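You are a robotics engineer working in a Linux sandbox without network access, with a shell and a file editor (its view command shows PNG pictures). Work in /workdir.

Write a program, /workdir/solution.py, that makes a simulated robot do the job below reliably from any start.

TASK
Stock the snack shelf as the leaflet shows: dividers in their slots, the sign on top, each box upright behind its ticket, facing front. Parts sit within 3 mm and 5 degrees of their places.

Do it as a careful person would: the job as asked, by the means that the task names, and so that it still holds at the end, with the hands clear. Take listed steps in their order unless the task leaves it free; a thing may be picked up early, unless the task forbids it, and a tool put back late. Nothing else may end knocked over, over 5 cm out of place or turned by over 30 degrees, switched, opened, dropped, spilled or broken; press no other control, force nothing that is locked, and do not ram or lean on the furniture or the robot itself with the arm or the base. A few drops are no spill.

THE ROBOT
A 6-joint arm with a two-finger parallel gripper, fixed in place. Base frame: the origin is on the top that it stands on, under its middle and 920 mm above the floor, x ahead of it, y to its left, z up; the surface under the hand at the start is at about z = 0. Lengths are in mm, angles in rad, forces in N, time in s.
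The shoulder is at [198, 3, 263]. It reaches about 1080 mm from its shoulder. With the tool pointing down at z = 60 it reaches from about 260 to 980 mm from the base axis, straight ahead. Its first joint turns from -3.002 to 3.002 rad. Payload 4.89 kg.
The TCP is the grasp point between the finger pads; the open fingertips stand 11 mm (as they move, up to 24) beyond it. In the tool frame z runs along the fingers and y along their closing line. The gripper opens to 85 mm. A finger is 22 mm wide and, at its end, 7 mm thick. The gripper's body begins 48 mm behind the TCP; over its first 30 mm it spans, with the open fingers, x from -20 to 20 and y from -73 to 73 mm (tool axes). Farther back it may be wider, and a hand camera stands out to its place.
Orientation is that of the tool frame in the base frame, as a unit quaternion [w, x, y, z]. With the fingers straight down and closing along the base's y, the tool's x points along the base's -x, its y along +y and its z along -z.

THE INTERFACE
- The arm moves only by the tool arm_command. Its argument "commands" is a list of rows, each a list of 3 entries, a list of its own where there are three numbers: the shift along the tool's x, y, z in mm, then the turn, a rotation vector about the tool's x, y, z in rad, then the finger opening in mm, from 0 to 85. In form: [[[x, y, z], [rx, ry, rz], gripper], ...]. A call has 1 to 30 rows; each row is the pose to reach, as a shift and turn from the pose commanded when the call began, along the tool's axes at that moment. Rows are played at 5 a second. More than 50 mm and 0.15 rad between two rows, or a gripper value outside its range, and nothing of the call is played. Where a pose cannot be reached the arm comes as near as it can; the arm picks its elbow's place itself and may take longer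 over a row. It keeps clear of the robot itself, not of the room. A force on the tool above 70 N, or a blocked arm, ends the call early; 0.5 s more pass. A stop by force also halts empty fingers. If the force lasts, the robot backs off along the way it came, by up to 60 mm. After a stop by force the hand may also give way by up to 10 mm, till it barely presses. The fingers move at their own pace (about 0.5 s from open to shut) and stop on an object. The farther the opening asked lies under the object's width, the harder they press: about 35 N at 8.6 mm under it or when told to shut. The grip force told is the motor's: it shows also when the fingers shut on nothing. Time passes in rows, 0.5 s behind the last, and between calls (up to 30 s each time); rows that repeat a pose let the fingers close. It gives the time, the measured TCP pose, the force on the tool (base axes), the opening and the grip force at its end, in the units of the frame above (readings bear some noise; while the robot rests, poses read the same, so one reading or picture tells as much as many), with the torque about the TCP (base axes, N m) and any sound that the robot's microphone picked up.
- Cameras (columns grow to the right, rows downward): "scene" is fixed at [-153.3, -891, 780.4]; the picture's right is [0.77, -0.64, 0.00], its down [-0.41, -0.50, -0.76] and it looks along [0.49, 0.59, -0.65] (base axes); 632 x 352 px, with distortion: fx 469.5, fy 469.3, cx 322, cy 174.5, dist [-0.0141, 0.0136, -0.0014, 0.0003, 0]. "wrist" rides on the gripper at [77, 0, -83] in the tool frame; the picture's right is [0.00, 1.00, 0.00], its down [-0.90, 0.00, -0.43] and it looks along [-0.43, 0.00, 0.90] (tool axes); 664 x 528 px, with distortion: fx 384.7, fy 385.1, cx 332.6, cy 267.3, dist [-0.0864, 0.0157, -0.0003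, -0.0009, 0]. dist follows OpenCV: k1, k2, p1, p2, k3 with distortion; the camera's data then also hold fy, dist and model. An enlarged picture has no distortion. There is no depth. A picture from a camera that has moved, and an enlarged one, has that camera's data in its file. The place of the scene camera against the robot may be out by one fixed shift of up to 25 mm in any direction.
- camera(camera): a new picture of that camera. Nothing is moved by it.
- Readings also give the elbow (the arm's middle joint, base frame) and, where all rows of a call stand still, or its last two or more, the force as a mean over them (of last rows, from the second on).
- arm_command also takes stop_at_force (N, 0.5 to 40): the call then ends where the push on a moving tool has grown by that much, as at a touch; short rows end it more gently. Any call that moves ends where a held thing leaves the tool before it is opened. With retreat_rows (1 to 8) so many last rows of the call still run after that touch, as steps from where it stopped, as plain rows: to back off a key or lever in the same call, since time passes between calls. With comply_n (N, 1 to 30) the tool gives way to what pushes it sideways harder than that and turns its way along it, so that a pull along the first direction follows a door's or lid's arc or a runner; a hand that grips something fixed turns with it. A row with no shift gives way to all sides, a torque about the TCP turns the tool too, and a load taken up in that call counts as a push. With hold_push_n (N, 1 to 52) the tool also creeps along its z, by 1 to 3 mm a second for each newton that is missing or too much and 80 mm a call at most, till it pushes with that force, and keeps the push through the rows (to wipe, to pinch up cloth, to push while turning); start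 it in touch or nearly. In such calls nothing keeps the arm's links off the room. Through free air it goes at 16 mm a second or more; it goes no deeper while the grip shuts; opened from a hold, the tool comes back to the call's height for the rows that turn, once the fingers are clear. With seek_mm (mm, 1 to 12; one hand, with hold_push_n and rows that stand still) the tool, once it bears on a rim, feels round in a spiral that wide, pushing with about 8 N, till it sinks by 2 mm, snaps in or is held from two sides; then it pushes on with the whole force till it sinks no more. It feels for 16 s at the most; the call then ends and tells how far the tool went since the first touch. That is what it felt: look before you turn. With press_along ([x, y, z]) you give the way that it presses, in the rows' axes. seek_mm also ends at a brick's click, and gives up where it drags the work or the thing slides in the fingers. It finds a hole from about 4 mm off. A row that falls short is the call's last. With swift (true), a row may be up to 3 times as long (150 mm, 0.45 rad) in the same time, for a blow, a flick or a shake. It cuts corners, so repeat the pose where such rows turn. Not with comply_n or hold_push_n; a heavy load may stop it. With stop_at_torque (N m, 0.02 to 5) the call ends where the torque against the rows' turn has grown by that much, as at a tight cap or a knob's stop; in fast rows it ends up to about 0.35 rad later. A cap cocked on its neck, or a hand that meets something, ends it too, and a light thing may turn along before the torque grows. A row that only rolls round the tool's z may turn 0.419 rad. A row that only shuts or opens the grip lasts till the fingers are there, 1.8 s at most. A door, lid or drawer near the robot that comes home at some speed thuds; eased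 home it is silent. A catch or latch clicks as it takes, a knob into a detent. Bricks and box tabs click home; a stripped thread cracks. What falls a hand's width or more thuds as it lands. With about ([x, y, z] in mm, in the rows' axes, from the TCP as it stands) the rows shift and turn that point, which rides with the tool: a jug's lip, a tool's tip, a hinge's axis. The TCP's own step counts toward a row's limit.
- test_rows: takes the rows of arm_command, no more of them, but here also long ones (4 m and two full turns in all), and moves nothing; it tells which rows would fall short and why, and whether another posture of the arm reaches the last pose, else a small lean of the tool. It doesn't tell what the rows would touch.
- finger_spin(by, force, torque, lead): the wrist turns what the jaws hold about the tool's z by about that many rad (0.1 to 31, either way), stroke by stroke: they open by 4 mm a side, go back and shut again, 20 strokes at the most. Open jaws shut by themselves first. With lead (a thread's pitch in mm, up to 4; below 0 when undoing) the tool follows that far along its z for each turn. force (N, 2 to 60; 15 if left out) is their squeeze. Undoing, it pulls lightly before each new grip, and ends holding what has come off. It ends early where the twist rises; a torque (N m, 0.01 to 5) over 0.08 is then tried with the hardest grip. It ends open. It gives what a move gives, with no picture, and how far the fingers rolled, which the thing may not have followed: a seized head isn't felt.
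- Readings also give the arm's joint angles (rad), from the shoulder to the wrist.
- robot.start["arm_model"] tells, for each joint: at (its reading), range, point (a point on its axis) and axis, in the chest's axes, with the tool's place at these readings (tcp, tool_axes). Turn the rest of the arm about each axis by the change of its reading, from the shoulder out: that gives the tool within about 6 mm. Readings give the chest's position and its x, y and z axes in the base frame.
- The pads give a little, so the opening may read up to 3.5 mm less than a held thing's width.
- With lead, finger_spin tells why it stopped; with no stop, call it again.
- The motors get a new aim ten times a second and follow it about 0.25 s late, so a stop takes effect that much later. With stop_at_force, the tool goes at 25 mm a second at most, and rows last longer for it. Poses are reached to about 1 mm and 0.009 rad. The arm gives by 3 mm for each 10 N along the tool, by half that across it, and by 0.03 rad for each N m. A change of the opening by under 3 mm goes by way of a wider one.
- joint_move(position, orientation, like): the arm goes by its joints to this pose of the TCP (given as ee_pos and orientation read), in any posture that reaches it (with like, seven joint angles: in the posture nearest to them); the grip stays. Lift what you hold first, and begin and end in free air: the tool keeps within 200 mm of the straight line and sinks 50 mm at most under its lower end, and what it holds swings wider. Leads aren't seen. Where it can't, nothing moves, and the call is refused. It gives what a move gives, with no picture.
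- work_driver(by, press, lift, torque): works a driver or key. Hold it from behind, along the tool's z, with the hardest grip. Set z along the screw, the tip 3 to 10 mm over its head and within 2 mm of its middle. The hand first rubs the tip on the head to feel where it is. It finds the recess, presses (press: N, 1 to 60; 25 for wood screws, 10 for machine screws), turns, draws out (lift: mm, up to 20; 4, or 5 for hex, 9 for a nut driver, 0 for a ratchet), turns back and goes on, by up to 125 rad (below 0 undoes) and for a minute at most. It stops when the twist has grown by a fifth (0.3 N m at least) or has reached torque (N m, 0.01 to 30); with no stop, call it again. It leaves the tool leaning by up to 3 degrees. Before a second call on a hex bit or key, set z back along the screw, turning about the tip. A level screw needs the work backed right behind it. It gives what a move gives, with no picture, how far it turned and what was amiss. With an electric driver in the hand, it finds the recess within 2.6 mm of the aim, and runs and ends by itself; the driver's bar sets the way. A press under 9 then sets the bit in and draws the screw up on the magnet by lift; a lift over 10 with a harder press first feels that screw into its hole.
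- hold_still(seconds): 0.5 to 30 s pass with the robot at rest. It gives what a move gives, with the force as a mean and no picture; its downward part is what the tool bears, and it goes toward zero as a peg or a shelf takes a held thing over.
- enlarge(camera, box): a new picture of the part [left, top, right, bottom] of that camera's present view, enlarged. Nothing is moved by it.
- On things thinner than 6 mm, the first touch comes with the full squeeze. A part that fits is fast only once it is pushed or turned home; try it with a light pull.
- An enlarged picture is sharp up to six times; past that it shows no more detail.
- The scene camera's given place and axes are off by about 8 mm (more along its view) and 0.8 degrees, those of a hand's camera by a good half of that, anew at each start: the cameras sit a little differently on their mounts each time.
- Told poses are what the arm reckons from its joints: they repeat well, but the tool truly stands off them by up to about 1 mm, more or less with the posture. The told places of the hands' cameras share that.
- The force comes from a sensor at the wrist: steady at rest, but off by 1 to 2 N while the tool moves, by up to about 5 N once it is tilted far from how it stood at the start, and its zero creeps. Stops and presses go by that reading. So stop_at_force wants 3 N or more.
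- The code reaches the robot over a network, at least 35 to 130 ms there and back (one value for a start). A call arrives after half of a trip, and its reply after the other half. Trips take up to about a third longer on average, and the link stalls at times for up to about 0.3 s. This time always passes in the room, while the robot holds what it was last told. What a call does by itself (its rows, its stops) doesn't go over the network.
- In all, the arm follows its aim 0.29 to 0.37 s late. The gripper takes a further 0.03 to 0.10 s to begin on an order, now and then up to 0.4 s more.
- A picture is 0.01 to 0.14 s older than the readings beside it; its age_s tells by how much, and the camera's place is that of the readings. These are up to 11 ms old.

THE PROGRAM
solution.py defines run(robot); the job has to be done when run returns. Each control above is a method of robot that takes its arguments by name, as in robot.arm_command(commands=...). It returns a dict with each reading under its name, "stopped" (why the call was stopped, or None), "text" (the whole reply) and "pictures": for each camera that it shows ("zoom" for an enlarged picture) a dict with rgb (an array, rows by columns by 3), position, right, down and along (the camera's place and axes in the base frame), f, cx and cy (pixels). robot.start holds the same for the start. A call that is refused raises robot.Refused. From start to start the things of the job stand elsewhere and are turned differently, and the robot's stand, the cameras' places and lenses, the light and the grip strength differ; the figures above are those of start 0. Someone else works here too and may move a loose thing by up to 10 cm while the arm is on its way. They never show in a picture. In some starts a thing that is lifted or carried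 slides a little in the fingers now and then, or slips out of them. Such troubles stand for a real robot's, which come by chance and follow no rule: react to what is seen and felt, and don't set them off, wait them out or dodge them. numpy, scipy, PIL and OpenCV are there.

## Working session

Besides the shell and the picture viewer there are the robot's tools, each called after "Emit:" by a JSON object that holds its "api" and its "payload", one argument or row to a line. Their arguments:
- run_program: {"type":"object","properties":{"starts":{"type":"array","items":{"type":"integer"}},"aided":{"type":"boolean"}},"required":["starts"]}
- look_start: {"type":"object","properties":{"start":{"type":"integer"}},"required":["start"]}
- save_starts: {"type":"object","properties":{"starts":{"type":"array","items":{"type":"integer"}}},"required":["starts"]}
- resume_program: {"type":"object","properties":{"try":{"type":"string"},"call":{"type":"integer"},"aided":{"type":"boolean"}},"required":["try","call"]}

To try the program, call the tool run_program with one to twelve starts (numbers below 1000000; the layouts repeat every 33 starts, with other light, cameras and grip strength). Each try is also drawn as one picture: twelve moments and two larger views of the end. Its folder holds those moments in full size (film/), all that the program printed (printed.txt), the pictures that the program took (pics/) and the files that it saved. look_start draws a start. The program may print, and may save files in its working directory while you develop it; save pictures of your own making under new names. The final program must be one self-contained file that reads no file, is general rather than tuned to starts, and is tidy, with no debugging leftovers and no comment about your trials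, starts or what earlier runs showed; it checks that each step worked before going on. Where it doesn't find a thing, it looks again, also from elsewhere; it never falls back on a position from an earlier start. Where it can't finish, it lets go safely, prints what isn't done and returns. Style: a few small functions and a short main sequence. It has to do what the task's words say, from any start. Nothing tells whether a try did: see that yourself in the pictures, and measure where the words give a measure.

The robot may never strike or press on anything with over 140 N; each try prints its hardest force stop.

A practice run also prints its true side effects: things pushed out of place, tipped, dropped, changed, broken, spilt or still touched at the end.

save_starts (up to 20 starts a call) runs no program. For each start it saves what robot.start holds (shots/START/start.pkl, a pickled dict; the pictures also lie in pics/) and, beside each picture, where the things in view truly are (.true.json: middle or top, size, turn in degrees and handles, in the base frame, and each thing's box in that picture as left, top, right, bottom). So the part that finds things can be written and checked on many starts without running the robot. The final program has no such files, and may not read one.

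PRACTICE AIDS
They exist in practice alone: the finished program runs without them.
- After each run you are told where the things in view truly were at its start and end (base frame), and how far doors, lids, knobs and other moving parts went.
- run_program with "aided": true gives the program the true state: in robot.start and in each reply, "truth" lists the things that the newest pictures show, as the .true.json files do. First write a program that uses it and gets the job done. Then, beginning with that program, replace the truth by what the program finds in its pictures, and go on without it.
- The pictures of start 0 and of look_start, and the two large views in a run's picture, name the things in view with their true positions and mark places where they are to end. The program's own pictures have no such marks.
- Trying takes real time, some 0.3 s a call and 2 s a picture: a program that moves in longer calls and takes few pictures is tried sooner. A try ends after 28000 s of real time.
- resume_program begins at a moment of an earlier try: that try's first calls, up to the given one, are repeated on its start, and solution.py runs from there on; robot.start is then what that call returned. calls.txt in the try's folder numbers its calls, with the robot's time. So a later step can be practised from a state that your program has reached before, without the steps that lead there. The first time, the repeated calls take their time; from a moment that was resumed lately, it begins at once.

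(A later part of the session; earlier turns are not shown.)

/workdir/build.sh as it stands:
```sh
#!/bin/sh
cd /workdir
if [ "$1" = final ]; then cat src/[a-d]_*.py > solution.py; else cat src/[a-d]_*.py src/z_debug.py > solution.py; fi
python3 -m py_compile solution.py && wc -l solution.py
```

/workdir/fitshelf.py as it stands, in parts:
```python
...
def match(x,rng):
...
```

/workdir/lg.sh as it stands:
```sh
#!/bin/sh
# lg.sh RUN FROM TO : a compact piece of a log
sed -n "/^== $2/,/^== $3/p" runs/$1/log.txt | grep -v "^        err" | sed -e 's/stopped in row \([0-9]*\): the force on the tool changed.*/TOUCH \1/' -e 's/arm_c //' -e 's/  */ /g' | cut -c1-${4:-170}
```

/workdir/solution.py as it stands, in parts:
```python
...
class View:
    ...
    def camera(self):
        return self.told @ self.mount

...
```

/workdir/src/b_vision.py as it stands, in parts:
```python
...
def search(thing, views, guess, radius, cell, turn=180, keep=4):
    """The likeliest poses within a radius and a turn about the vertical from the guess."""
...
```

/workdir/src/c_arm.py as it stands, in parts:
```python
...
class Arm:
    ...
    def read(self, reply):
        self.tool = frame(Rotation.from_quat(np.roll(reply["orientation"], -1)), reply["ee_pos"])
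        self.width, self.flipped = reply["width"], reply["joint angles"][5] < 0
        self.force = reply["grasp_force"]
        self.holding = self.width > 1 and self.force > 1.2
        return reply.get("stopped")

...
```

View /workdir/tmp/a.png

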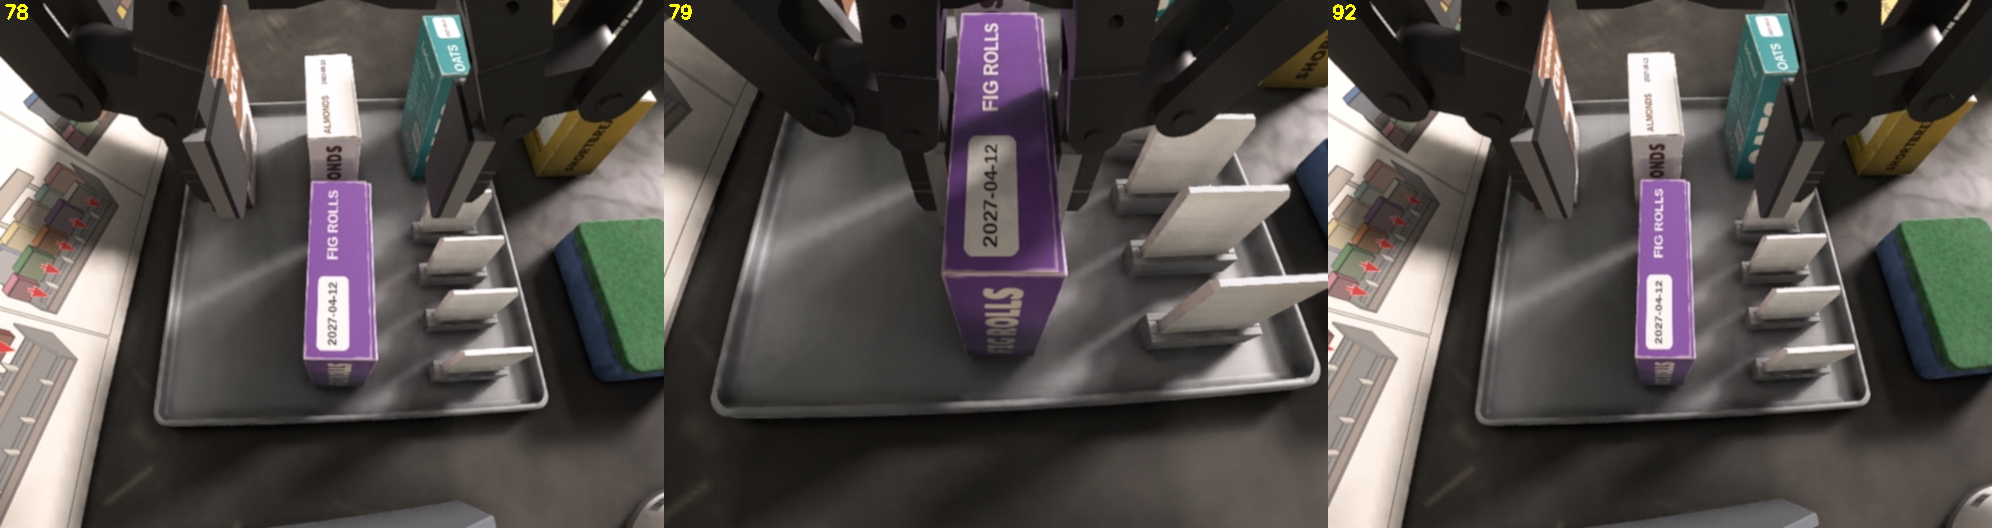

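```bash
cd /workdir && cat > g2.py <<'E'
import re,glob,sys
for key in ('fig','gumm','waf'):
  print('=====',key)
  for r in sorted(glob.glob('runs/*/log.txt')):
    L=open(r).read().split('\n');name='';seq=[];smax=0
    for l in L:
        m=re.match(r'== (.*?) (\(|None)',l)
        if m: name=m.group(1)
        m=re.search(r'#\d+ arm_c n=(\d+) t=(\d+) .* F \[(.*?)\] w ([\d.]+) ([\d.]+)',l)
        if m:
            w,f=float(m.group(4)),float(m.group(5))
            if w<5: smax=max(smax,f)
            if name.startswith(key) and w<31: seq.append('%.1f/%.1f'%(w,f)+('(z%s)'%m.group(3).split(',')[2].strip() if not seq else ''))
    if seq: print(r[5:-8].replace('start','').ljust(7),'S%.0f'%smax,*seq[:7])
E
python3 g2.py | cut -c1-130
```

```text
===== fig
014_4   S28 23.1/6.6(z2.1) 23.1/6.7 23.1/6.5 23.1/6.8 23.1/6.3
014_5   S24 22.7/8.3(z1.0) 23.2/6.9 23.2/6.5 23.2/7.1 23.2/6.9 23.2/6.9 23.2/6.4
017_3   S29 24.8/5.7(z2.7) 24.8/5.5 24.8/5.7 24.8/5.4 24.8/5.6
017_6   S26 24.9/5.1(z1.0) 24.9/5.2 24.9/5.3 24.9/5.2 24.9/5.0
018_0   S32 24.8/5.6(z2.0) 24.8/5.7 24.8/5.6 24.8/5.2 24.8/5.3 24.8/5.9
018_13  S23 25.2/4.4(z2.4) 25.2/4.6 25.2/4.3 25.2/4.7 25.2/4.9 25.2/4.3 25.2/4.7
018_25  S36 24.4/5.9(z2.2) 24.4/6.4 24.4/6.0 24.4/6.1 24.4/5.8
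020_0   S32 24.8/5.0(z2.0) 25.2/5.3 24.8/6.1
020_1   S24 25.2/4.7(z0.2) 25.2/4.4 25.2/4.5
020_12  S21 25.1/5.0(z3.0) 25.7/4.2 25.7/4.0
020_25  S37 24.4/5.8(z2.5) 25.2/6.0 24.8/5.4
022_1   S24 25.2/5.0(z1.9) 25.2/4.8 25.2/4.7 25.2/5.4 25.2/4.8
022_15  S22 25.2/4.9(z1.7) 25.2/4.7 25.2/4.7 25.2/5.2 25.2/5.0
022_16  S17 25.3/4.6(z2.4) 25.3/4.3 25.3/5.1 25.3/4.8 25.3/5.0 25.3/4.5 25.3/4.6
022_17  S19 24.8/4.8(z0.7) 24.8/4.8 24.8/5.5 24.8/5.6 24.8/5.4
022_18  S24 25.3/5.1(z1.1) 24.9/4.6 25.3/5.0 25.3/5.3 25.3/5.4 25.3/5.0
022_19  S22 25.2/5.3(z1.2) 25.2/5.0 25.2/4.6 25.2/4.8 25.2/5.1 25.2/5.2 25.2/4.8
022_20  S38 23.1/0.0(z-0.8) 23.1/0.0 23.1/0.3 23.1/0.0 23.1/0.1 23.1/0.0
022_21  S36 24.4/6.1(z2.2) 24.4/6.0 24.4/5.8 24.4/5.4 24.4/5.5 24.4/5.2 24.4/6.0
023_1   S24 29.1/0.4(z0.0) 29.1/0.4 27.2/1.5 24.4/6.4 24.4/5.7 24.4/5.3 24.4/5.5
023_15  S22 29.5/1.3(z1.3) 29.3/0.3 27.1/2.2 25.2/4.7 25.2/5.1 25.2/4.7 25.2/4.8
023_16  S17 29.7/0.6(z-0.3) 28.8/1.2 26.9/1.8 24.4/5.1 24.4/5.1 24.4/5.0 24.4/5.7
023_18  S24 29.6/0.7(z-0.1) 28.3/0.6 26.4/2.4 24.9/5.3 24.9/5.0 24.9/5.6 24.9/5.4
023_19  S22 29.5/0.3(z0.3) 28.8/1.3 26.6/2.6 24.8/4.9 24.8/5.0 24.8/4.7 24.8/4.8
023_20  S37 29.1/0.4(z0.5) 28.9/0.4 26.5/0.0 23.1/2.5 21.6/5.7 29.1/0.0 28.1/0.0
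023_22  S38 29.3/1.5(z1.5) 28.3/0.0 26.4/1.3 23.6/4.6 23.6/4.6 23.6/4.4 23.6/4.0
023_23  S22 29.6/0.3(z1.3) 28.9/0.7 26.9/2.1 24.5/6.8 24.5/5.9 24.5/6.4 24.5/6.1
024_11  S30 25.2/4.3(z3.3) 25.2/0.2 24.5/0.1 24.5/0.2 24.5/0.2 24.5/0.1
024_9   S23 25.6/3.5(z1.4) 25.6/3.4 25.6/3.5 25.6/3.8 24.4/0.2 25.6/3.7 25.6/3.3
===== gumm
014_4   S28 23.1/7.0(z1.2) 23.1/6.7 23.1/6.8 23.1/6.7 23.1/6.7
014_5   S24 23.2/8.0(z0.5) 23.2/7.3 23.2/7.9 23.2/7.5 23.2/8.3
017_3   S29 23.7/7.0(z1.2) 23.7/7.1 23.7/7.1 23.7/7.1 23.7/7.0
017_6   S26 23.9/6.3(z3.0) 23.9/6.3 23.9/5.9 23.9/6.0 23.9/6.0
018_0   S32 24.0/5.6(z0.6) 24.0/5.0 24.0/5.6 24.0/6.0 24.0/5.4
018_1   S24 24.4/6.8(z0.1) 24.4/6.7 24.4/7.0 24.4/6.2 24.4/6.6
018_12  S21 24.8/5.7(z0.7) 24.8/5.4 24.8/5.5 24.8/5.5 24.8/5.2
018_13  S23 24.9/6.2(z1.9) 24.9/6.0 24.9/5.9 24.9/5.8 24.9/5.8
018_25  S36 24.1/7.1(z2.0) 24.1/6.5 24.1/6.4 24.1/6.2 24.1/5.9
018_7   S37 24.1/6.6(z0.7) 24.1/6.7 24.1/6.4 24.1/6.7 24.1/7.0
020_0   S32 24.0/5.8(z1.0) 24.0/5.9 24.0/5.6
020_1   S24 24.8/5.6(z1.5) 24.8/6.0 24.8/5.9
020_12  S21 24.8/5.7(z0.3) 24.8/5.7 24.8/5.6
020_25  S37 24.1/6.9(z1.6) 24.1/6.7 24.1/6.7
022_1   S24 24.8/6.1(z1.3) 24.8/5.6 24.8/5.9 24.8/5.3 24.8/6.3
022_15  S22 24.7/5.7(z1.7) 24.7/5.1 24.7/5.6 24.7/5.6 24.7/5.1 24.7/5.2
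022_16  S17 24.4/6.4(z-0.2) 24.4/6.4 24.4/6.5 24.4/6.0 24.4/6.9
022_17  S19 24.5/7.0(z3.3) 24.5/6.4 24.5/6.0 24.5/6.4 24.5/6.2
022_18  S24 24.9/6.0(z0.5) 24.9/5.9 24.9/5.3 24.9/6.0 24.9/5.8
022_19  S22 24.5/6.5(z0.8) 24.5/6.6 24.5/6.9 24.5/6.1 24.5/6.6
022_20  S38 28.3/0.9(z-1.9) 28.1/0.1 23.1/0.1
022_21  S36 23.9/6.4(z0.5) 23.9/6.5 23.9/6.4 23.9/6.9 23.9/6.7
023_1   S24 29.6/1.0(z0.3) 28.1/0.0 26.0/2.4 24.0/4.8 24.0/4.8 24.0/4.5 24.0/5.0
023_15  S22 29.5/1.0(z1.3) 28.8/1.1 26.9/2.0 24.0/6.2 24.0/5.5 24.0/5.3 24.0/5.6
023_16  S17 29.9/1.1(z-0.5) 27.6/1.1 27.1/1.6 24.4/4.7 24.4/5.6 24.4/5.8 24.4/5.4
023_18  S24 29.6/0.5(z-0.1) 28.3/1.5 26.4/2.0 23.9/6.3 23.9/6.6 23.9/6.2 23.9/6.1
023_19  S22 29.9/0.6(z0.7) 27.7/1.1 28.4/0.0 23.8/3.5 22.7/5.7 22.7/5.2 22.7/6.0
023_20  S37 29.1/0.4(z-0.1) 28.1/0.9 26.0/3.3 24.7/5.9 24.7/5.4 24.7/5.8 24.7/5.6
023_22  S38 29.6/0.7(z1.0) 28.3/0.0 24.9/2.1 23.2/5.6 23.2/5.7 23.2/5.7 23.2/5.5
023_23  S22 29.9/1.1(z0.2) 27.5/0.9 26.9/1.0 23.1/1.0 21.8/3.0 29.2/0.1 28.6/0.1
024_9   S23 25.6/3.6(z0.4) 25.6/3.5 25.6/3.5 23.6/0.0 25.2/4.8 25.2/4.5 25.2/4.4
===== waf
014_4   S28 25.7/11.8(z0.4) 25.7/11.8 25.7/11.5 25.7/11.8 25.7/12.3 25.7/11.8 25.7/11.8
014_5   S24 24.4/12.8(z3.1) 24.4/12.1 24.4/12.5 24.4/13.2 24.4/12.9 24.4/12.4
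017_3   S29 29.6/4.9(z0.5) 29.6/5.5 29.6/4.6 29.6/5.2 29.6/4.4 29.6/4.9
017_6   S26 29.6/4.3(z0.4) 29.6/4.4 29.6/3.8 29.6/4.6 29.6/4.4 29.6/4.2
018_0   S32 29.6/4.8(z1.3) 29.6/4.5 29.6/4.5 29.6/5.3 29.6/4.8 29.6/4.6 29.6/4.6
018_1   S24 29.6/3.8(z0.7) 29.6/3.2 29.6/3.8 29.6/3.5 29.6/3.4 29.6/3.4
018_12  S21 29.4/3.6(z0.6) 29.4/3.0 29.4/3.0 29.4/2.2 29.4/3.2
018_13  S23 29.6/3.6(z1.5) 29.6/3.7 29.6/3.0 29.6/3.3 29.6/3.0 29.6/3.4
018_25  S36 29.6/5.1(z1.0) 29.6/5.3 29.6/5.5 29.6/5.2 29.6/4.6 29.6/4.7
018_7   S37 29.7/5.1(z0.3) 29.7/5.1 29.7/5.0 29.7/5.0 29.7/4.8 29.7/5.2
020_0   S32 29.6/4.2(z0.6) 29.6/4.6 29.6/4.5 29.6/4.6 29.6/5.0 29.6/4.6 29.6/4.8
020_12  S21 29.4/2.9(z-0.7) 29.4/2.6 29.4/2.9 29.4/2.8 29.4/2.3 29.4/2.7
020_25  S37 29.6/4.4(z0.6) 29.6/4.5 29.6/4.7 29.6/5.1 29.6/5.4 29.6/5.4
022_1   S24 29.6/3.5(z0.2) 29.6/3.5 29.6/3.6 29.6/3.1 29.6/3.3
022_15  S22 29.5/2.6(z1.0) 29.5/2.8 29.5/3.3 29.5/2.9 29.5/3.0
022_16  S17 29.7/2.6(z-1.0) 29.7/2.9 29.7/2.3 29.7/3.3 29.7/2.6 29.7/2.8
022_17  S19 29.5/3.1(z-0.1) 29.5/2.9 29.5/3.5 29.5/2.9 29.5/3.2 29.5/2.6
022_18  S24 29.6/2.7(z1.2) 29.6/4.1 29.6/3.3 29.6/3.0 29.6/3.9
022_19  S22 29.5/3.3(z0.3) 29.5/3.4 29.5/3.9 29.5/3.3 29.5/3.5
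022_20  S38 28.1/0.9(z-0.8) 28.1/1.2 28.1/1.4 28.1/1.0 28.3/1.5 28.3/1.1
022_21  S36 29.6/5.7(z0.4) 29.6/5.5 29.6/5.5 29.1/6.0 29.1/5.6
023_1   S24 29.6/2.3(z-0.2) 29.6/1.5 29.6/4.5 29.6/4.8 29.6/4.7 29.6/5.0 29.6/4.3
023_15  S22 30.0/0.3(z1.1) 28.3/0.0 27.6/0.1 26.9/5.2 26.9/5.6 26.9/4.9 26.9/5.7
023_16  S17 29.7/1.5(z-0.2) 29.7/0.8 29.7/4.9 29.7/4.6 29.7/4.5 29.7/4.8 29.7/4.6
023_18  S24 30.0/0.3(z0.4) 28.9/0.0 27.6/0.1 25.6/2.0 24.9/12.2 24.9/11.8 24.9/11.9
023_19  S22 29.9/1.4(z-0.2) 29.9/1.2 29.2/5.4 29.2/6.0 29.2/5.6 29.2/6.0 29.2/5.9
023_20  S37 29.9/0.6(z-0.2) 28.9/1.7 27.6/2.4 28.9/0.1 22.9/0.3 22.4/4.1 22.4/4.5
023_22  S38 29.6/1.3(z1.0) 29.6/1.9 27.6/1.6 27.2/8.4 27.2/8.2 27.2/8.4 27.2/8.8
023_23  S22 29.9/0.9(z1.1) 27.5/0.1 25.8/2.8 25.8/2.5 25.8/3.1 25.8/3.0 25.8/2.7
```

```bash
cd /workdir && ./lg.sh 022_start20 wafers XXX 150 | grep -v "fit \|view\|plan\|truth" | cut -c1-140 | head -90; cat runs/022_start20/printed.txt | head
```

```text
== wafers (370.8 415.9 100.1 | -58.9) real 765 cpu 60
 #294 n=10 t=535 [370.0, 415.4, 169.2] F [0.8, -0.3, -0.5] w 60.3 0.1 
 #296 n=2 t=537 [370.5, 417.4, 169.0] F [0.2, -0.5, 0.1] w 44.5 0.1 
 #297 n=16 t=541 [370.9, 416.4, 95.5] F [0.6, -0.3, -0.3] w 44.5 0.0 
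 #298 n=3 t=543 [370.9, 416.5, 95.7] F [0.1, -0.2, -0.8] w 28.1 0.9 stopped in row 3: the held thing left the tool; the commanded pose is no
!! TROUBLE wafers the grasp missed
 #299 n=6 t=545 [370.9, 416.6, 155.7] F [0.0, -1.1, -1.1] w 28.1 1.2 
== cocoa (424.2 -478.9 108.4 | -90.9) real 780 cpu 61
 #302 n=25 t=551 [477.1, -415.9, 168.1] F [0.4, 0.3, -1.0] w 60.1 0.1 
 #303 n=3 t=553 [424.0, -479.0, 171.9] F [0.3, -0.6, 0.0] w 60.1 0.0 
 #305 n=2 t=554 [425.2, -478.3, 171.8] F [0.3, -0.1, -0.1] w 43.9 0.0 
 #306 n=17 t=558 [424.3, -478.5, 95.5] F [1.1, -0.1, -1.0] w 43.9 0.1 
 #307 n=3 t=560 [424.2, -478.5, 95.9] F [0.9, -0.1, -0.7] w 28.1 17.4 
 #308 n=5 t=562 [424.5, -478.3, 120.9] F [-0.9, -0.3, -1.8] w 28.1 17.7 
 TRUTH cocoa box [425.0, -480.0, 56.0] -92.0 -> [424.0, -480.0, 81.0] -91.0 0
 #311 n=18 t=567 [354.8, -41.5, 241.6] F [-0.3, -0.2, -1.5] w 28.1 17.5 
 TRUTH cocoa box [424.0, -480.0, 81.0] -91.0 -> [361.0, -43.0, 202.0] -88.0 9
 #313 n=7 t=569 [355.4, -41.6, 220.4] F [0.2, -0.6, -1.3] w 28.1 17.8 
 #314 n=15 t=573 [355.2, -41.0, 171.0] F [0.1, 0.2, -0.5] w 28.1 17.6 TOUCH 15
 TRUTH cocoa box [361.0, -43.0, 202.0] -88.0 -> [362.0, -42.0, 132.0] -88.0 9
 lower miss [-0.4 -0.1 1.1 0. -0.1 0.1] True
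 #316 n=3 t=575 [355.2, -40.9, 171.0] F [0.2, 0.2, -0.5] w 39.3 0.0 
 #317 n=6 t=577 [355.4, -41.1, 226.4] F [0.5, 0.6, -1.3] w 39.3 0.1 
 #319 n=3 t=578 [353.5, -41.7, 245.2] F [0.0, -0.6, -1.1] w 60.3 0.1 
 TRUTH cocoa box [362.0, -42.0, 132.0] -88.0 -> [371.0, -42.0, 130.0] -88.0 0
== oats (280.5 -479.6 96.2 | -90.9) real 819 cpu 63
 #323 n=14 t=584 [280.2, -480.3, 167.2] F [0.3, -0.4, -0.8] w 60.3 0.1 
 #325 n=2 t=585 [280.6, -478.9, 167.1] F [0.2, -0.3, -0.9] w 44.5 0.0 
 #326 n=17 t=590 [280.1, -480.8, 92.0] F [0.0, 0.0, -0.1] w 44.5 0.0 
 #327 n=3 t=591 [280.1, -480.8, 92.3] F [-0.3, 0.0, 0.0] w 28.1 12.8 
 #328 n=5 t=593 [280.1, -480.8, 116.9] F [-0.5, -0.3, -1.0] w 28.1 13.3 
 #331 n=15 t=597 [359.1, -113.9, 303.5] F [0.2, -0.8, -1.2] w 28.1 13.0 
 #333 n=20 t=602 [359.9, -113.3, 217.8] F [-0.1, -0.6, -0.3] w 28.1 13.2 
 #334 n=15 t=606 [358.3, -113.8, 167.7] F [0.6, 0.1, 0.1] w 28.1 12.3 
 lower miss [ 0.6 -0.3 -0.3 0.2 -1.2 0.1] True
 #336 n=3 t=608 [358.3, -113.8, 167.7] F [0.1, 0.8, -0.3] w 37.2 0.1 
 #337 n=6 t=610 [358.5, -113.0, 222.6] F [0.2, -0.8, -0.7] w 37.2 0.0 
 #339 n=3 t=611 [358.2, -113.6, 241.8] F [0.3, -1.0, -0.6] w 60.3 0.1 
== cheese bites (433.5 -365.7 104.2 | -92.7) real 860 cpu 66
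 #343 n=25 t=618 [303.6, -289.1, 168.5] F [0.1, 0.2, -0.4] w 60.3 0.1 
 #344 n=7 t=620 [433.0, -365.7, 161.8] F [0.0, -0.3, -0.4] w 60.3 0.0 
 #346 n=2 t=622 [433.4, -365.8, 161.9] F [0.0, -1.2, -0.6] w 44.5 0.1 
 #347 n=16 t=626 [433.8, -365.5, 87.7] F [-0.2, -0.1, -0.8] w 44.5 0.0 
 #348 n=3 t=627 [433.5, -365.4, 88.0] F [0.0, -0.8, -0.6] w 29.6 26.3 
 #349 n=5 t=629 [433.6, -365.4, 112.6] F [0.6, -0.1, -1.1] w 29.6 26.5 
 #352 n=9 t=632 [376.2, -188.0, 288.7] F [-0.3, -0.9, -0.7] w 29.6 26.4 
 #354 n=18 t=637 [375.4, -187.9, 212.2] F [0.8, -0.4, -0.4] w 29.6 26.1 
 #355 n=15 t=641 [374.7, -187.8, 161.8] F [-0.3, 0.2, 0.8] w 29.6 25.6 
 lower miss [ 0.1 -0.2 0.3 0.2 -0. -0. ] True
 #357 n=3 t=642 [374.7, -187.8, 161.8] F [0.2, -0.2, -0.4] w 39.5 0.0 
 #358 n=6 t=644 [374.6, -187.6, 216.5] F [0.4, -0.7, -1.0] w 39.5 0.0 
 #360 n=2 t=646 [374.6, -187.7, 236.6] F [0.1, -0.2, -1.0] w 60.8 0.1 
== wafers (370.7 417.2 100.2 | -59.5) real 903 cpu 68
 #364 n=25 t=656 [369.4, 417.8, 239.3] F [0.4, -0.6, -0.3] w 60.8 0.2 
 #365 n=3 t=657 [371.2, 416.6, 170.8] F [0.3, 0.3, -0.6] w 60.8 0.1 
 #367 n=3 t=659 [371.7, 415.0, 171.0] F [0.1, 0.0, -0.3] w 44.7 0.1 
 #368 n=17 t=663 [371.5, 414.2, 95.4] F [0.2, -0.3, -0.5] w 44.7 0.0 
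 #369 n=3 t=664 [371.5, 414.2, 95.5] F [0.4, -0.3, -0.6] w 28.1 1.4 
!! TROUBLE wafers the grasp missed
 #370 n=7 t=667 [371.1, 414.1, 155.5] F [-0.2, -0.5, -1.2] w 28.1 1.0 
== wafers (371.4 414.7 100.3 | -56.0) real 928 cpu 72
 #373 n=2 t=669 [371.3, 414.8, 170.6] F [-0.1, -0.7, -1.4] w 60.1 0.0 
 #375 n=2 t=671 [371.0, 413.4, 170.4] F [-0.6, -0.5, -0.5] w 43.9 0.1 
 #376 n=16 t=675 [369.8, 413.6, 95.6] F [-0.2, 0.0, -0.3] w 43.9 0.1 
 #377 n=3 t=677 [369.8, 413.7, 95.7] F [0.1, 0.3, -0.4] w 28.3 1.5 
!! TROUBLE wafers the grasp missed
 #378 n=6 t=679 [369.6, 413.5, 155.6] F [0.6, -0.5, -1.1] w 28.3 1.1 
== gummies (308.6 427.0 64.2 | -98.0) real 943 cpu 74
 #380 n=7 t=683 [368.2, 258.8, 339.6] F [0.2, 1.3, -1.9] w 28.3 0.9 
 #381 joint n=0 t=688 [368.3, 258.7, 339.8] F [0.4, 1.1, -0.5] w 28.1 0.1 heard: thud
 #382 test: would fall short: row 11, 12, 13 (row 11: the arm would meet the robot's body; short by 48.0 mm and 
 #383 test: would fall short: row 10, 11, 12 (row 10: the arm would meet the robot's body; short by 46.0 mm and 
 #384 test: would fall short: row 10, 11, 12 (row 10: the arm would meet the robot's body; short by 30.0 mm and 
 #385 test: would fall short: row 12, 13, 14 (row 12: the arm would meet the robot's body; short by 11.0 mm and 
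 #386 test: would fall short: row 10, 11, 12 (row 10: the arm would meet the robot's body; short by 53.0 mm and 
!! TROUBLE gummies there is no way to take it
 #387 n=5 t=692 [368.6, 258.9, 379.6] F [0.8, 1.3, -1.3] w 28.1 0.1 
== mints (357.7 291.6 74.2 | -99.5) real 963 cpu 77
 #390 n=12 t=696 [356.9, 291.3, 145.8] F [0.1, -0.2, -0.1] w 60.1 0.1 
 TRUTH wafer box [372.0, 414.0, 52.0] -56.0 -> [550.0, 363.0, 23.0] -31.0 86
 #392 n=2 t=698 [358.6, 291.9, 146.1] F [0.0, 0.1, -0.9] w 40.0 0.0 
 #393 n=18 t=702 [358.1, 291.3, 61.3] F [-0.3, 0.0, -0.6] w 40.0 0.0 
 #394 n=3 t=704 [358.0, 291.4, 61.5] F [-0.5, 0.3, -0.1] w 28.1 14.8 
 #395 n=5 t=705 [358.2, 291.3, 86.4] F [0.7, -0.3, -1.4] w 28.1 14.8 
 TRUTH mint box [359.0, 292.0, 39.0] -99.0 -> [359.0, 292.0, 64.0] -98.0 0
 #398 n=14 t=709 [282.3, 60.6, 152.6] F [0.1, 0.6, -1.7] w 28.1 14.6 
 TRUTH mint box [359.0, 292.0, 64.0] -98.0 -> [286.0, 61.0, 130.0] -88.0 7
 #400 n=7 t=712 [284.4, 60.3, 130.0] F [-0.1, 0.0, -1.0] w 28.1 14.9 
 #401 n=15 t=716 [283.4, 60.4, 81.0] F [0.6, 0.3, -0.6] w 28.1 15.0 TOUCH 15
 TRUTH mint box [286.0, 61.0, 130.0] -88.0 -> [287.0, 61.0, 59.0] -88.0 7
wafers: the grasp missed
wafers: the grasp missed
wafers: the grasp missed
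gummies: there is no way to take it
fig rolls: the grasp missed
gummies: there is no way to take it
fig rolls: the grasp missed
gummies: there is no way to take it
fig rolls: the grasp missed
Not done: ['wafers', 'gummies', 'fig rolls']
```

```bash
cd /workdir && sed -n 248,256p runs/024_start11/calls.txt | cut -c1-200; cat > probe.py <<'E'
def run(robot):
    def go(z, w, n=1, tag=''):
        r = robot.arm_command(commands=[[[0, 0, -z * (i + 1) / n], [0, 0, 0], w] for i in range(n)] + [[[0, 0, -z], [0, 0, 0], w]] * (1 if z else 2))
        print(tag, r['clock'], r['ee_pos'][2], r['contact_force'], r['width'], r['grasp_force'], r['stopped'] or '', r.get('sound') or '')
    go(0, 24.4, tag='close')
    for i in range(5): go(0, 24.4, tag='wait')
    for i in range(6): go(6, 24.4, tag='lift')
    for i in range(4): go(0, 24.4, tag='wait')
E
cp probe.py solution.py
```

```text
248 354.5 s arm_command
249 354.6 s camera
250 356.3 s arm_command
251 360.8 s arm_command
252 362.4 s arm_command
253 362.4 s camera
254 364.9 s arm_command
255 365.0 s test_rows
256 365.8 s arm_command
```

Emit:
{"api": "resume_program", "payload": {
  "try": "024_start11",
  "call": 251
}}

```text
start 11: the program ran to its end; ended at 382 s after 16 calls; force stops 0; side effects: snack fig is still touched; picture: runs/025_start11/film.png
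truly, at the start (base frame, mm): stepped snack shelf middle [340.0, 25.0, 56.0], turned -83.0 degrees; gummy box middle [290.0, 471.0, 34.0], turned -96.0 degrees; shelf divider middle [280.0, 397.0, 30.0], turned -98.0 degrees; mint box middle [345.0, 337.0, 39.0], turned -97.0 degrees; shelf divider middle [276.0, 368.0, 30.0], turned -98.0 degrees; toffee box middle [422.0, 342.0, 37.0], turned 126.0 degrees; shelf divider middle [284.0, -343.0, 30.0], turned -87.0 degrees; fig roll box middle [354.0, -289.0, 41.0], turned -90.0 degrees; shelf divider middle [283.0, -313.0, 30.0], turned -87.0 degrees; almond box middle [359.0, -403.0, 38.0], turned -86.0 degrees; pretzel box middle [431.0, 440.0, 54.0], turned -99.0 degrees; shelf divider middle [272.0, 338.0, 30.0], turned -98.0 degrees; wafer box middle [360.0, 450.0, 52.0], turned -101.0 degrees; shelf divider middle [268.0, 308.0, 30.0], turned -98.0 degrees; cocoa box middle [431.0, -399.0, 56.0], turned -85.0 degrees; shelf divider middle [281.0, -283.0, 30.0], turned -87.0 degrees
truly, at the end (base frame, mm): stepped snack shelf middle [340.0, 25.0, 56.0], turned -83.0 degrees; toffee box middle [422.0, 342.0, 37.0], turned 126.0 degrees; shelf divider middle [284.0, -343.0, 30.0], turned -87.0 degrees; fig roll box middle [353.0, -288.0, 70.0], turned -90.0 degrees; shelf divider middle [283.0, -313.0, 30.0], turned -87.0 degrees; almond box middle [359.0, -403.0, 38.0], turned -86.0 degrees; cocoa box middle [431.0, -399.0, 56.0], turned -85.0 degrees; shelf divider middle [281.0, -283.0, 30.0], turned -87.0 degrees; oat box middle [288.0, -417.0, 50.0], turned -85.0 degrees; shelf divider middle [280.0, -253.0, 30.0], turned -87.0 degrees; cheese bite box middle [380.0, -128.0, 128.0], turned -83.0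 degrees; header sign middle [483.0, 376.0, 77.0], turned -98.0 degrees; stock tray middle [351.0, -346.0, 8.0], turned -87.0 degrees; sponge middle [170.0, -295.0, 16.0]; snack shelf leaflet middle [585.0, -370.0, 133.0], turned -90.0 degrees; can of tuna middle [167.0, -145.0, 19.0], turned -90.0 degrees
close 362.3 62.5 [-0.7, 0.4, 3.1] 25.2 4.2  
wait 363.7 62.5 [-0.9, 0.5, 2.7] 25.2 4.7  
wait 365.0 62.5 [-0.7, 0.7, 3.2] 25.2 4.1  
wait 366.4 62.5 [-0.3, 0.4, 3.1] 25.2 4.3  
wait 367.7 62.5 [-0.4, 0.5, 3.1] 25.2 4.3  
wait 369.1 62.5 [-1.0, 0.7, 2.8] 25.2 4.4  
lift 370.2 67.4 [-0.7, 0.6, -0.5] 25.2 4.7  
lift 371.4 73.8 [-1.0, -0.4, -0.7] 25.2 4.4  
lift 372.5 79.7 [-0.5, -0.7, -1.3] 25.2 4.3  
lift 374.3 85.2 [-1.4, -0.1, -1.5] 25.2 4.1  
lift 375.5 91.7 [-0.1, 0.0, -1.4] 25.2 3.8  
lift 376.6 97.8 [-0.3, -0.1, -0.9] 25.2 3.5  
wait 378.0 97.7 [-0.9, 0.0, -1.0] 25.2 3.8  
wait 379.4 97.7 [-0.8, 0.1, -0.9] 25.2 3.2  
wait 380.7 97.7 [-0.8, -0.4, -0.6] 25.2 3.7  
wait 382.1 97.7 [-0.5, -0.4, -0.4] 25.2 3.7
```

```bash
cd /workdir && cat > probe.py <<'E'
def run(robot):
    def go(z, w, n=1, tag=''):
        r = robot.arm_command(commands=[[[0, 0, -z * (i + 1) / n], [0, 0, 0], w] for i in range(n)] + [[[0, 0, -z], [0, 0, 0], w]] * (1 if z else 2))
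        print(tag, r['clock'], r['ee_pos'][2], r['contact_force'], r['width'], r['grasp_force'], r['stopped'] or '', r.get('sound') or '')
        return r
    w = 24.4
    go(0, w, tag='close')
    for k in range(4):
        go(25, w, 4, tag='lift')
        r = go(0, w, tag='wait')
        print([t['centre'][2] for t in robot.camera(camera='wrist')['truth'] if 'fig' in t['name']])
        if r['grasp_force'] < 1: return
E
cp probe.py solution.py
```

```text
(no output)
```

Emit:
{"api": "resume_program", "payload": {
  "try": "024_start11",
  "call": 251,
  "aided": true
}}

```text
start 11: the program ran to its end; ended at 375 s after 13 calls; force stops 0; side effects: snack fig is still touched; picture: runs/026_start11/film.png
truly, at the start (base frame, mm): stepped snack shelf middle [340.0, 25.0, 56.0], turned -83.0 degrees; gummy box middle [290.0, 471.0, 34.0], turned -96.0 degrees; shelf divider middle [280.0, 397.0, 30.0], turned -98.0 degrees; mint box middle [345.0, 337.0, 39.0], turned -97.0 degrees; shelf divider middle [276.0, 368.0, 30.0], turned -98.0 degrees; toffee box middle [422.0, 342.0, 37.0], turned 126.0 degrees; shelf divider middle [284.0, -343.0, 30.0], turned -87.0 degrees; fig roll box middle [354.0, -289.0, 41.0], turned -90.0 degrees; shelf divider middle [283.0, -313.0, 30.0], turned -87.0 degrees; almond box middle [359.0, -403.0, 38.0], turned -86.0 degrees; pretzel box middle [431.0, 440.0, 54.0], turned -99.0 degrees; shelf divider middle [272.0, 338.0, 30.0], turned -98.0 degrees; wafer box middle [360.0, 450.0, 52.0], turned -101.0 degrees; shelf divider middle [268.0, 308.0, 30.0], turned -98.0 degrees; cocoa box middle [431.0, -399.0, 56.0], turned -85.0 degrees; shelf divider middle [281.0, -283.0, 30.0], turned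 -87.0 degrees
truly, at the end (base frame, mm): stepped snack shelf middle [340.0, 25.0, 56.0], turned -83.0 degrees; toffee box middle [422.0, 342.0, 37.0], turned 126.0 degrees; shelf divider middle [284.0, -343.0, 30.0], turned -87.0 degrees; fig roll box middle [353.0, -289.0, 140.0], turned -90.0 degrees; shelf divider middle [283.0, -313.0, 30.0], turned -87.0 degrees; almond box middle [359.0, -403.0, 38.0], turned -86.0 degrees; pretzel box middle [431.0, 440.0, 54.0], turned -99.0 degrees; cocoa box middle [431.0, -399.0, 56.0], turned -85.0 degrees; shelf divider middle [281.0, -283.0, 30.0], turned -87.0 degrees; oat box middle [288.0, -417.0, 50.0], turned -85.0 degrees; shelf divider middle [280.0, -253.0, 30.0], turned -87.0 degrees; cheese bite box middle [380.0, -128.0, 128.0], turned -83.0 degrees; header sign middle [483.0, 376.0, 77.0], turned -98.0 degrees; stock tray middle [351.0, -346.0, 8.0], turned -87.0 degrees; sponge middle [170.0, -295.0, 16.0]; snack shelf leaflet middle [585.0, -370.0, 133.0], turned -90.0 degrees
close 362.3 62.5 [-0.7, 0.4, 3.1] 25.2 4.2  
lift 364.1 86.7 [0.1, -0.4, -1.6] 25.2 4.5  
wait 365.4 86.7 [-0.1, -0.6, -1.4] 25.2 4.1  
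[65.0]
lift 367.3 112.2 [-0.6, 0.1, -0.5] 25.2 4.5  
wait 368.6 112.1 [-1.0, -0.2, -0.7] 25.2 3.6  
[91.0]
lift 370.5 136.5 [-0.6, 0.2, -0.3] 25.2 4.4  
wait 371.8 136.5 [-0.7, 0.1, -0.2] 25.2 4.1  
[115.0]
lift 373.6 161.4 [-0.3, -0.2, -1.0] 25.2 4.3  
wait 375.0 161.3 [-0.4, -0.4, -1.1] 25.2 4.0  
[140.0]
```

```bash
cd /workdir && cat > probe.py <<'E'
import cv2, numpy as np
def run(robot):
    def go(z, w, n=1, tag=''):
        r = robot.arm_command(commands=[[[0, 0, -z * (i + 1) / n], [0, 0, 0], w] for i in range(n)] + [[[0, 0, -z], [0, 0, 0], w]] * (1 if z else 0))
        print(tag, r['clock'], r['ee_pos'][2], r['contact_force'], r['width'], r['grasp_force'], r['stopped'] or '', r.get('sound') or '')
        return r
    print(robot.start['text'][:700])
    ims = []
    for k in range(3):
        r = robot.camera(camera='wrist'); ims.append(r['pictures']['wrist']['rgb'][::-1, ::-1, ::-1])
        print([t for t in r['truth'] if 'fig' in t['name']])
        go(0, 24.4 if k < 1 else 40, tag='wait')
    cv2.imwrite('/workdir/tmp/a.png', np.hstack(ims)); cv2.imwrite('three.png', np.hstack(ims))
E
cp probe.py solution.py
```

```text
(no output)
```

Emit:
{"api": "resume_program", "payload": {
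  "try": "024_start11",
  "call": 254,
  "aided": true
}}

```text
start 11: the program ran to its end; ended at 369 s after 6 calls; force stops 0; side effects: snack fig broken; picture: runs/027_start11/film.png
truly, at the start (base frame, mm): stepped snack shelf middle [340.0, 25.0, 56.0], turned -83.0 degrees; gummy box middle [290.0, 471.0, 34.0], turned -96.0 degrees; shelf divider middle [280.0, 397.0, 30.0], turned -98.0 degrees; mint box middle [345.0, 337.0, 39.0], turned -97.0 degrees; shelf divider middle [276.0, 368.0, 30.0], turned -98.0 degrees; toffee box middle [422.0, 342.0, 37.0], turned 126.0 degrees; shelf divider middle [284.0, -343.0, 30.0], turned -87.0 degrees; fig roll box middle [354.0, -289.0, 41.0], turned -90.0 degrees; shelf divider middle [283.0, -313.0, 30.0], turned -87.0 degrees; almond box middle [359.0, -403.0, 38.0], turned -86.0 degrees; pretzel box middle [431.0, 440.0, 54.0], turned -99.0 degrees; shelf divider middle [272.0, 338.0, 30.0], turned -98.0 degrees; wafer box middle [360.0, 450.0, 52.0], turned -101.0 degrees; shelf divider middle [268.0, 308.0, 30.0], turned -98.0 degrees; cocoa box middle [431.0, -399.0, 56.0], turned -85.0 degrees; shelf divider middle [281.0, -283.0, 30.0], turned -87.0 degrees
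truly, at the end (base frame, mm): stepped snack shelf middle [340.0, 25.0, 56.0], turned -83.0 degrees; toffee box middle [422.0, 342.0, 37.0], turned 126.0 degrees; shelf divider middle [284.0, -343.0, 30.0], turned -87.0 degrees; fig roll box middle [353.0, -288.0, 41.0], turned -90.0 degrees; shelf divider middle [283.0, -313.0, 30.0], turned -87.0 degrees; almond box middle [359.0, -403.0, 38.0], turned -86.0 degrees; cocoa box middle [431.0, -399.0, 56.0], turned -85.0 degrees; shelf divider middle [281.0, -283.0, 30.0], turned -87.0 degrees; oat box middle [288.0, -417.0, 50.0], turned -85.0 degrees; shelf divider middle [280.0, -253.0, 30.0], turned -87.0 degrees; cheese bite box middle [380.0, -128.0, 128.0], turned -83.0 degrees; header sign middle [483.0, 376.0, 77.0], turned -98.0 degrees; stock tray middle [351.0, -346.0, 8.0], turned -87.0 degrees; sponge middle [170.0, -295.0, 16.0]; snack shelf leaflet middle [585.0, -370.0, 133.0], turned -90.0 degrees; can of tuna middle [167.0, -145.0, 19.0], turned -90.0 degrees
clock: 365.2
ee_pos: [353.0, -288.9, 86.5]
orientation: [0.001, 0.708, 0.706, -0.002]
contact_force: [0.0, -0.4, 0.0]
ft_torque: [0.06, 0.02, -0.01]
width: 24.1
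grasp_force: 0.2
joint angles: [-1.108, 0.567, 0.0, 1.848, -0.724, -1.574, -2.677]
elbow: [167.9, -201.0, 622.0]
joints allow a turn about the tool's z of: [5.585, -0.349]
chest position: [0.1, 0.1, 262.9]
chest axes: [[1.0, 0.0, 0.0], [0.0, 1.0, 0.0], [0.0, 0.0, 1.0]]
stopped in row 5: the held thing left the tool; the commanded pose is now the measured one
[{'name': 'fig roll box', 'centre': [353.0, -288.0, 41.0], 'size': [88.0, 30.0, 74.0], 'yaw': -90.0, 'tilt': 0, 'foot_top_z': [4.0, 78.0]}]
wait 366.2 86.4 [-0.1, -0.5, -0.1] 24.1 0.0  
[{'name': 'fig roll box', 'centre': [353.0, -288.0, 41.0], 'size': [88.0, 30.0, 74.0], 'yaw': -90.0, 'tilt': 0, 'foot_top_z': [4.0, 78.0]}]
wait 367.4 86.4 [-0.2, -0.3, 0.4] 40.0 0.1  
[{'name': 'fig roll box', 'centre': [353.0, -288.0, 41.0], 'size': [88.0, 30.0, 74.0], 'yaw': -90.0, 'tilt': 0, 'foot_top_z': [4.0, 78.0]}]
wait 368.5 86.4 [-0.4, -0.3, -0.1] 40.0 0.0
```

```bash
cd /workdir && cat > probe.py <<'E'
import time
def run(robot):
    def go(z, w, n=1, tag=''):
        r = robot.arm_command(commands=[[[0, 0, -z * (i + 1) / n], [0, 0, 0], w] for i in range(n)] + [[[0, 0, -z], [0, 0, 0], w]] * (1 if z else 0))
        print(tag, r['clock'], r['ee_pos'][2], r['contact_force'], r['width'], r['grasp_force'], r['stopped'] or '', r.get('sound') or '', [t['centre'][2] for t in robot.camera(camera='wrist')['truth'] if 'fig' in t['name']])
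        return r
    time.sleep(0.7)
    for k in range(6):
        r = go(25, 24.4, 4, 'lift')
        if r['grasp_force'] < 1: return
        go(-24, 24.4, 4, 'lower')
E
cp probe.py solution.py
```

```text
(no output)
```

Emit:
{"api": "resume_program", "payload": {
  "try": "024_start11",
  "call": 253,
  "aided": true
}}

```text
start 11: the program ran to its end; ended at 365 s after 2 calls; force stops 0; side effects: snack fig broken; snack fig is still touched; picture: runs/028_start11/film.png
truly, at the start (base frame, mm): stepped snack shelf middle [340.0, 25.0, 56.0], turned -83.0 degrees; gummy box middle [290.0, 471.0, 34.0], turned -96.0 degrees; shelf divider middle [280.0, 397.0, 30.0], turned -98.0 degrees; mint box middle [345.0, 337.0, 39.0], turned -97.0 degrees; shelf divider middle [276.0, 368.0, 30.0], turned -98.0 degrees; toffee box middle [422.0, 342.0, 37.0], turned 126.0 degrees; shelf divider middle [284.0, -343.0, 30.0], turned -87.0 degrees; fig roll box middle [354.0, -289.0, 41.0], turned -90.0 degrees; shelf divider middle [283.0, -313.0, 30.0], turned -87.0 degrees; almond box middle [359.0, -403.0, 38.0], turned -86.0 degrees; pretzel box middle [431.0, 440.0, 54.0], turned -99.0 degrees; shelf divider middle [272.0, 338.0, 30.0], turned -98.0 degrees; wafer box middle [360.0, 450.0, 52.0], turned -101.0 degrees; shelf divider middle [268.0, 308.0, 30.0], turned -98.0 degrees; cocoa box middle [431.0, -399.0, 56.0], turned -85.0 degrees; shelf divider middle [281.0, -283.0, 30.0], turned -87.0 degrees
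truly, at the end (base frame, mm): stepped snack shelf middle [340.0, 25.0, 56.0], turned -83.0 degrees; toffee box middle [422.0, 342.0, 37.0], turned 126.0 degrees; shelf divider middle [284.0, -343.0, 30.0], turned -87.0 degrees; fig roll box middle [353.0, -288.0, 41.0], turned -90.0 degrees; shelf divider middle [283.0, -313.0, 30.0], turned -87.0 degrees; almond box middle [359.0, -403.0, 38.0], turned -86.0 degrees; cocoa box middle [431.0, -399.0, 56.0], turned -85.0 degrees; shelf divider middle [281.0, -283.0, 30.0], turned -87.0 degrees; oat box middle [288.0, -417.0, 50.0], turned -85.0 degrees; shelf divider middle [280.0, -253.0, 30.0], turned -87.0 degrees; cheese bite box middle [380.0, -128.0, 128.0], turned -83.0 degrees; header sign middle [483.0, 376.0, 77.0], turned -98.0 degrees; stock tray middle [351.0, -346.0, 8.0], turned -87.0 degrees; sponge middle [170.0, -295.0, 16.0]; snack shelf leaflet middle [585.0, -370.0, 133.0], turned -90.0 degrees; can of tuna middle [167.0, -145.0, 19.0], turned -90.0 degrees
lift 365.4 87.1 [-0.2, -0.8, -0.3] 24.5 0.0 stopped in row 5: the held thing left the tool; the commanded pose is now the measured one  [41.0]
```

```bash
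cd /workdir && cat > probe.py <<'E'
import time
def run(robot):
    def go(z, w, n=1, tag=''):
        r = robot.arm_command(commands=[[[0, 0, -z * (i + 1) / n], [0, 0, 0], w] for i in range(n)] + [[[0, 0, -z], [0, 0, 0], w]] * (1 if z else 0))
        print(tag, r['clock'], r['ee_pos'][2], r['contact_force'], r['width'], r['grasp_force'], r['stopped'] or '', r.get('sound') or '', [t['centre'][2] for t in robot.camera(camera='wrist')['truth'] if 'fig' in t['name']])
        return r
    time.sleep(0.7)
    r = go(18.75, 24.4, 3, 'lift')
    for k in range(3): go(0, 24.4, 1, 'wait')
E
cp probe.py solution.py
```

```text
(no output)
```

Emit:
{"api": "resume_program", "payload": {
  "try": "024_start11",
  "call": 253,
  "aided": true
}}

```text
start 11: the program ran to its end; ended at 368 s after 8 calls; force stops 0; side effects: snack fig is still touched; picture: runs/029_start11/film.png
truly, at the start (base frame, mm): stepped snack shelf middle [340.0, 25.0, 56.0], turned -83.0 degrees; gummy box middle [290.0, 471.0, 34.0], turned -96.0 degrees; shelf divider middle [280.0, 397.0, 30.0], turned -98.0 degrees; mint box middle [345.0, 337.0, 39.0], turned -97.0 degrees; shelf divider middle [276.0, 368.0, 30.0], turned -98.0 degrees; toffee box middle [422.0, 342.0, 37.0], turned 126.0 degrees; shelf divider middle [284.0, -343.0, 30.0], turned -87.0 degrees; fig roll box middle [354.0, -289.0, 41.0], turned -90.0 degrees; shelf divider middle [283.0, -313.0, 30.0], turned -87.0 degrees; almond box middle [359.0, -403.0, 38.0], turned -86.0 degrees; pretzel box middle [431.0, 440.0, 54.0], turned -99.0 degrees; shelf divider middle [272.0, 338.0, 30.0], turned -98.0 degrees; wafer box middle [360.0, 450.0, 52.0], turned -101.0 degrees; shelf divider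 middle [268.0, 308.0, 30.0], turned -98.0 degrees; cocoa box middle [431.0, -399.0, 56.0], turned -85.0 degrees; shelf divider middle [281.0, -283.0, 30.0], turned -87.0 degrees
truly, at the end (base frame, mm): stepped snack shelf middle [340.0, 25.0, 56.0], turned -83.0 degrees; toffee box middle [422.0, 342.0, 37.0], turned 126.0 degrees; shelf divider middle [284.0, -343.0, 30.0], turned -87.0 degrees; fig roll box middle [353.0, -289.0, 59.0], turned -90.0 degrees; shelf divider middle [283.0, -313.0, 30.0], turned -87.0 degrees; almond box middle [359.0, -403.0, 38.0], turned -86.0 degrees; cocoa box middle [431.0, -399.0, 56.0], turned -85.0 degrees; shelf divider middle [281.0, -283.0, 30.0], turned -87.0 degrees; oat box middle [288.0, -417.0, 50.0], turned -85.0 degrees; shelf divider middle [280.0, -253.0, 30.0], turned -87.0 degrees; cheese bite box middle [380.0, -128.0, 128.0], turned -83.0 degrees; header sign middle [483.0, 376.0, 77.0], turned -98.0 degrees; stock tray middle [351.0, -346.0, 8.0], turned -87.0 degrees; sponge middle [170.0, -295.0, 16.0]; snack shelf leaflet middle [585.0, -370.0, 133.0], turned -90.0 degrees; can of tuna middle [167.0, -145.0, 19.0], turned -90.0 degrees
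lift 364.7 80.4 [-0.2, -0.7, -0.5] 25.2 4.0   [59.0]
wait 365.7 80.3 [-0.3, -1.1, -1.1] 25.2 4.2   [59.0]
wait 366.7 80.3 [-0.2, -0.9, -0.7] 25.2 4.1   [59.0]
wait 367.8 80.3 [-0.5, -0.7, -0.6] 25.2 3.9   [59.0]
```

```bash
cd /workdir && sed -i "s/r = go(18.75, 24.4, 3, 'lift')/r = go(100, 24.4, 16, 'lift')/" probe.py && cp probe.py solution.py
```

```text
(no output)
```

Emit:
{"api": "resume_program", "payload": {
  "try": "024_start11",
  "call": 253,
  "aided": true
}}

```text
start 11: the program ran to its end; ended at 370 s after 8 calls; force stops 0; side effects: snack fig is still touched; picture: runs/030_start11/film.png
truly, at the start (base frame, mm): stepped snack shelf middle [340.0, 25.0, 56.0], turned -83.0 degrees; gummy box middle [290.0, 471.0, 34.0], turned -96.0 degrees; shelf divider middle [280.0, 397.0, 30.0], turned -98.0 degrees; mint box middle [345.0, 337.0, 39.0], turned -97.0 degrees; shelf divider middle [276.0, 368.0, 30.0], turned -98.0 degrees; toffee box middle [422.0, 342.0, 37.0], turned 126.0 degrees; shelf divider middle [284.0, -343.0, 30.0], turned -87.0 degrees; fig roll box middle [354.0, -289.0, 41.0], turned -90.0 degrees; shelf divider middle [283.0, -313.0, 30.0], turned -87.0 degrees; almond box middle [359.0, -403.0, 38.0], turned -86.0 degrees; pretzel box middle [431.0, 440.0, 54.0], turned -99.0 degrees; shelf divider middle [272.0, 338.0, 30.0], turned -98.0 degrees; wafer box middle [360.0, 450.0, 52.0], turned -101.0 degrees; shelf divider middle [268.0, 308.0, 30.0], turned -98.0 degrees; cocoa box middle [431.0, -399.0, 56.0], turned -85.0 degrees; shelf divider middle [281.0, -283.0, 30.0], turned -87.0 degrees
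truly, at the end (base frame, mm): stepped snack shelf middle [340.0, 25.0, 56.0], turned -83.0 degrees; toffee box middle [422.0, 342.0, 37.0], turned 126.0 degrees; shelf divider middle [284.0, -343.0, 30.0], turned -87.0 degrees; fig roll box middle [353.0, -288.0, 140.0], turned -90.0 degrees; shelf divider middle [283.0, -313.0, 30.0], turned -87.0 degrees; almond box middle [359.0, -403.0, 38.0], turned -86.0 degrees; pretzel box middle [431.0, 440.0, 54.0], turned -99.0 degrees; cocoa box middle [431.0, -399.0, 56.0], turned -85.0 degrees; shelf divider middle [281.0, -283.0, 30.0], turned -87.0 degrees; oat box middle [288.0, -417.0, 50.0], turned -85.0 degrees; shelf divider middle [280.0, -253.0, 30.0], turned -87.0 degrees; cheese bite box middle [380.0, -128.0, 128.0], turned -83.0 degrees; header sign middle [483.0, 376.0, 77.0], turned -98.0 degrees; stock tray middle [351.0, -346.0, 8.0], turned -87.0 degrees; sponge middle [170.0, -295.0, 16.0]; snack shelf leaflet middle [585.0, -370.0, 133.0], turned -90.0 degrees
lift 367.3 161.8 [-0.5, 0.0, -0.7] 25.2 4.0   [141.0]
wait 368.3 161.8 [-0.8, -0.3, -1.0] 25.2 4.2   [141.0]
wait 369.3 161.8 [-0.7, 0.2, -0.8] 25.2 4.1   [141.0]
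wait 370.4 161.8 [-0.4, 0.4, -0.7] 25.2 4.5   [141.0]
```

```bash
cd /workdir && ./build.sh && ls runs/028_start11/film; python3 - <<'E'
import cv2,glob,numpy as np
fs=sorted(glob.glob('/workdir/runs/028_start11/film/*'))
print([cv2.imread(f).shape for f in fs][:3])
E
```

```text
1345 solution.py
00_356s.png
01_356s.png
02_356s.png
03_356s.png
04_356s.png
05_356s.png
06_365s.png
07_365s.png
08_365s.png
09_365s.png
10_365s.png
11_365s.png
[(400, 640, 3), (400, 640, 3), (400, 640, 3)]
```

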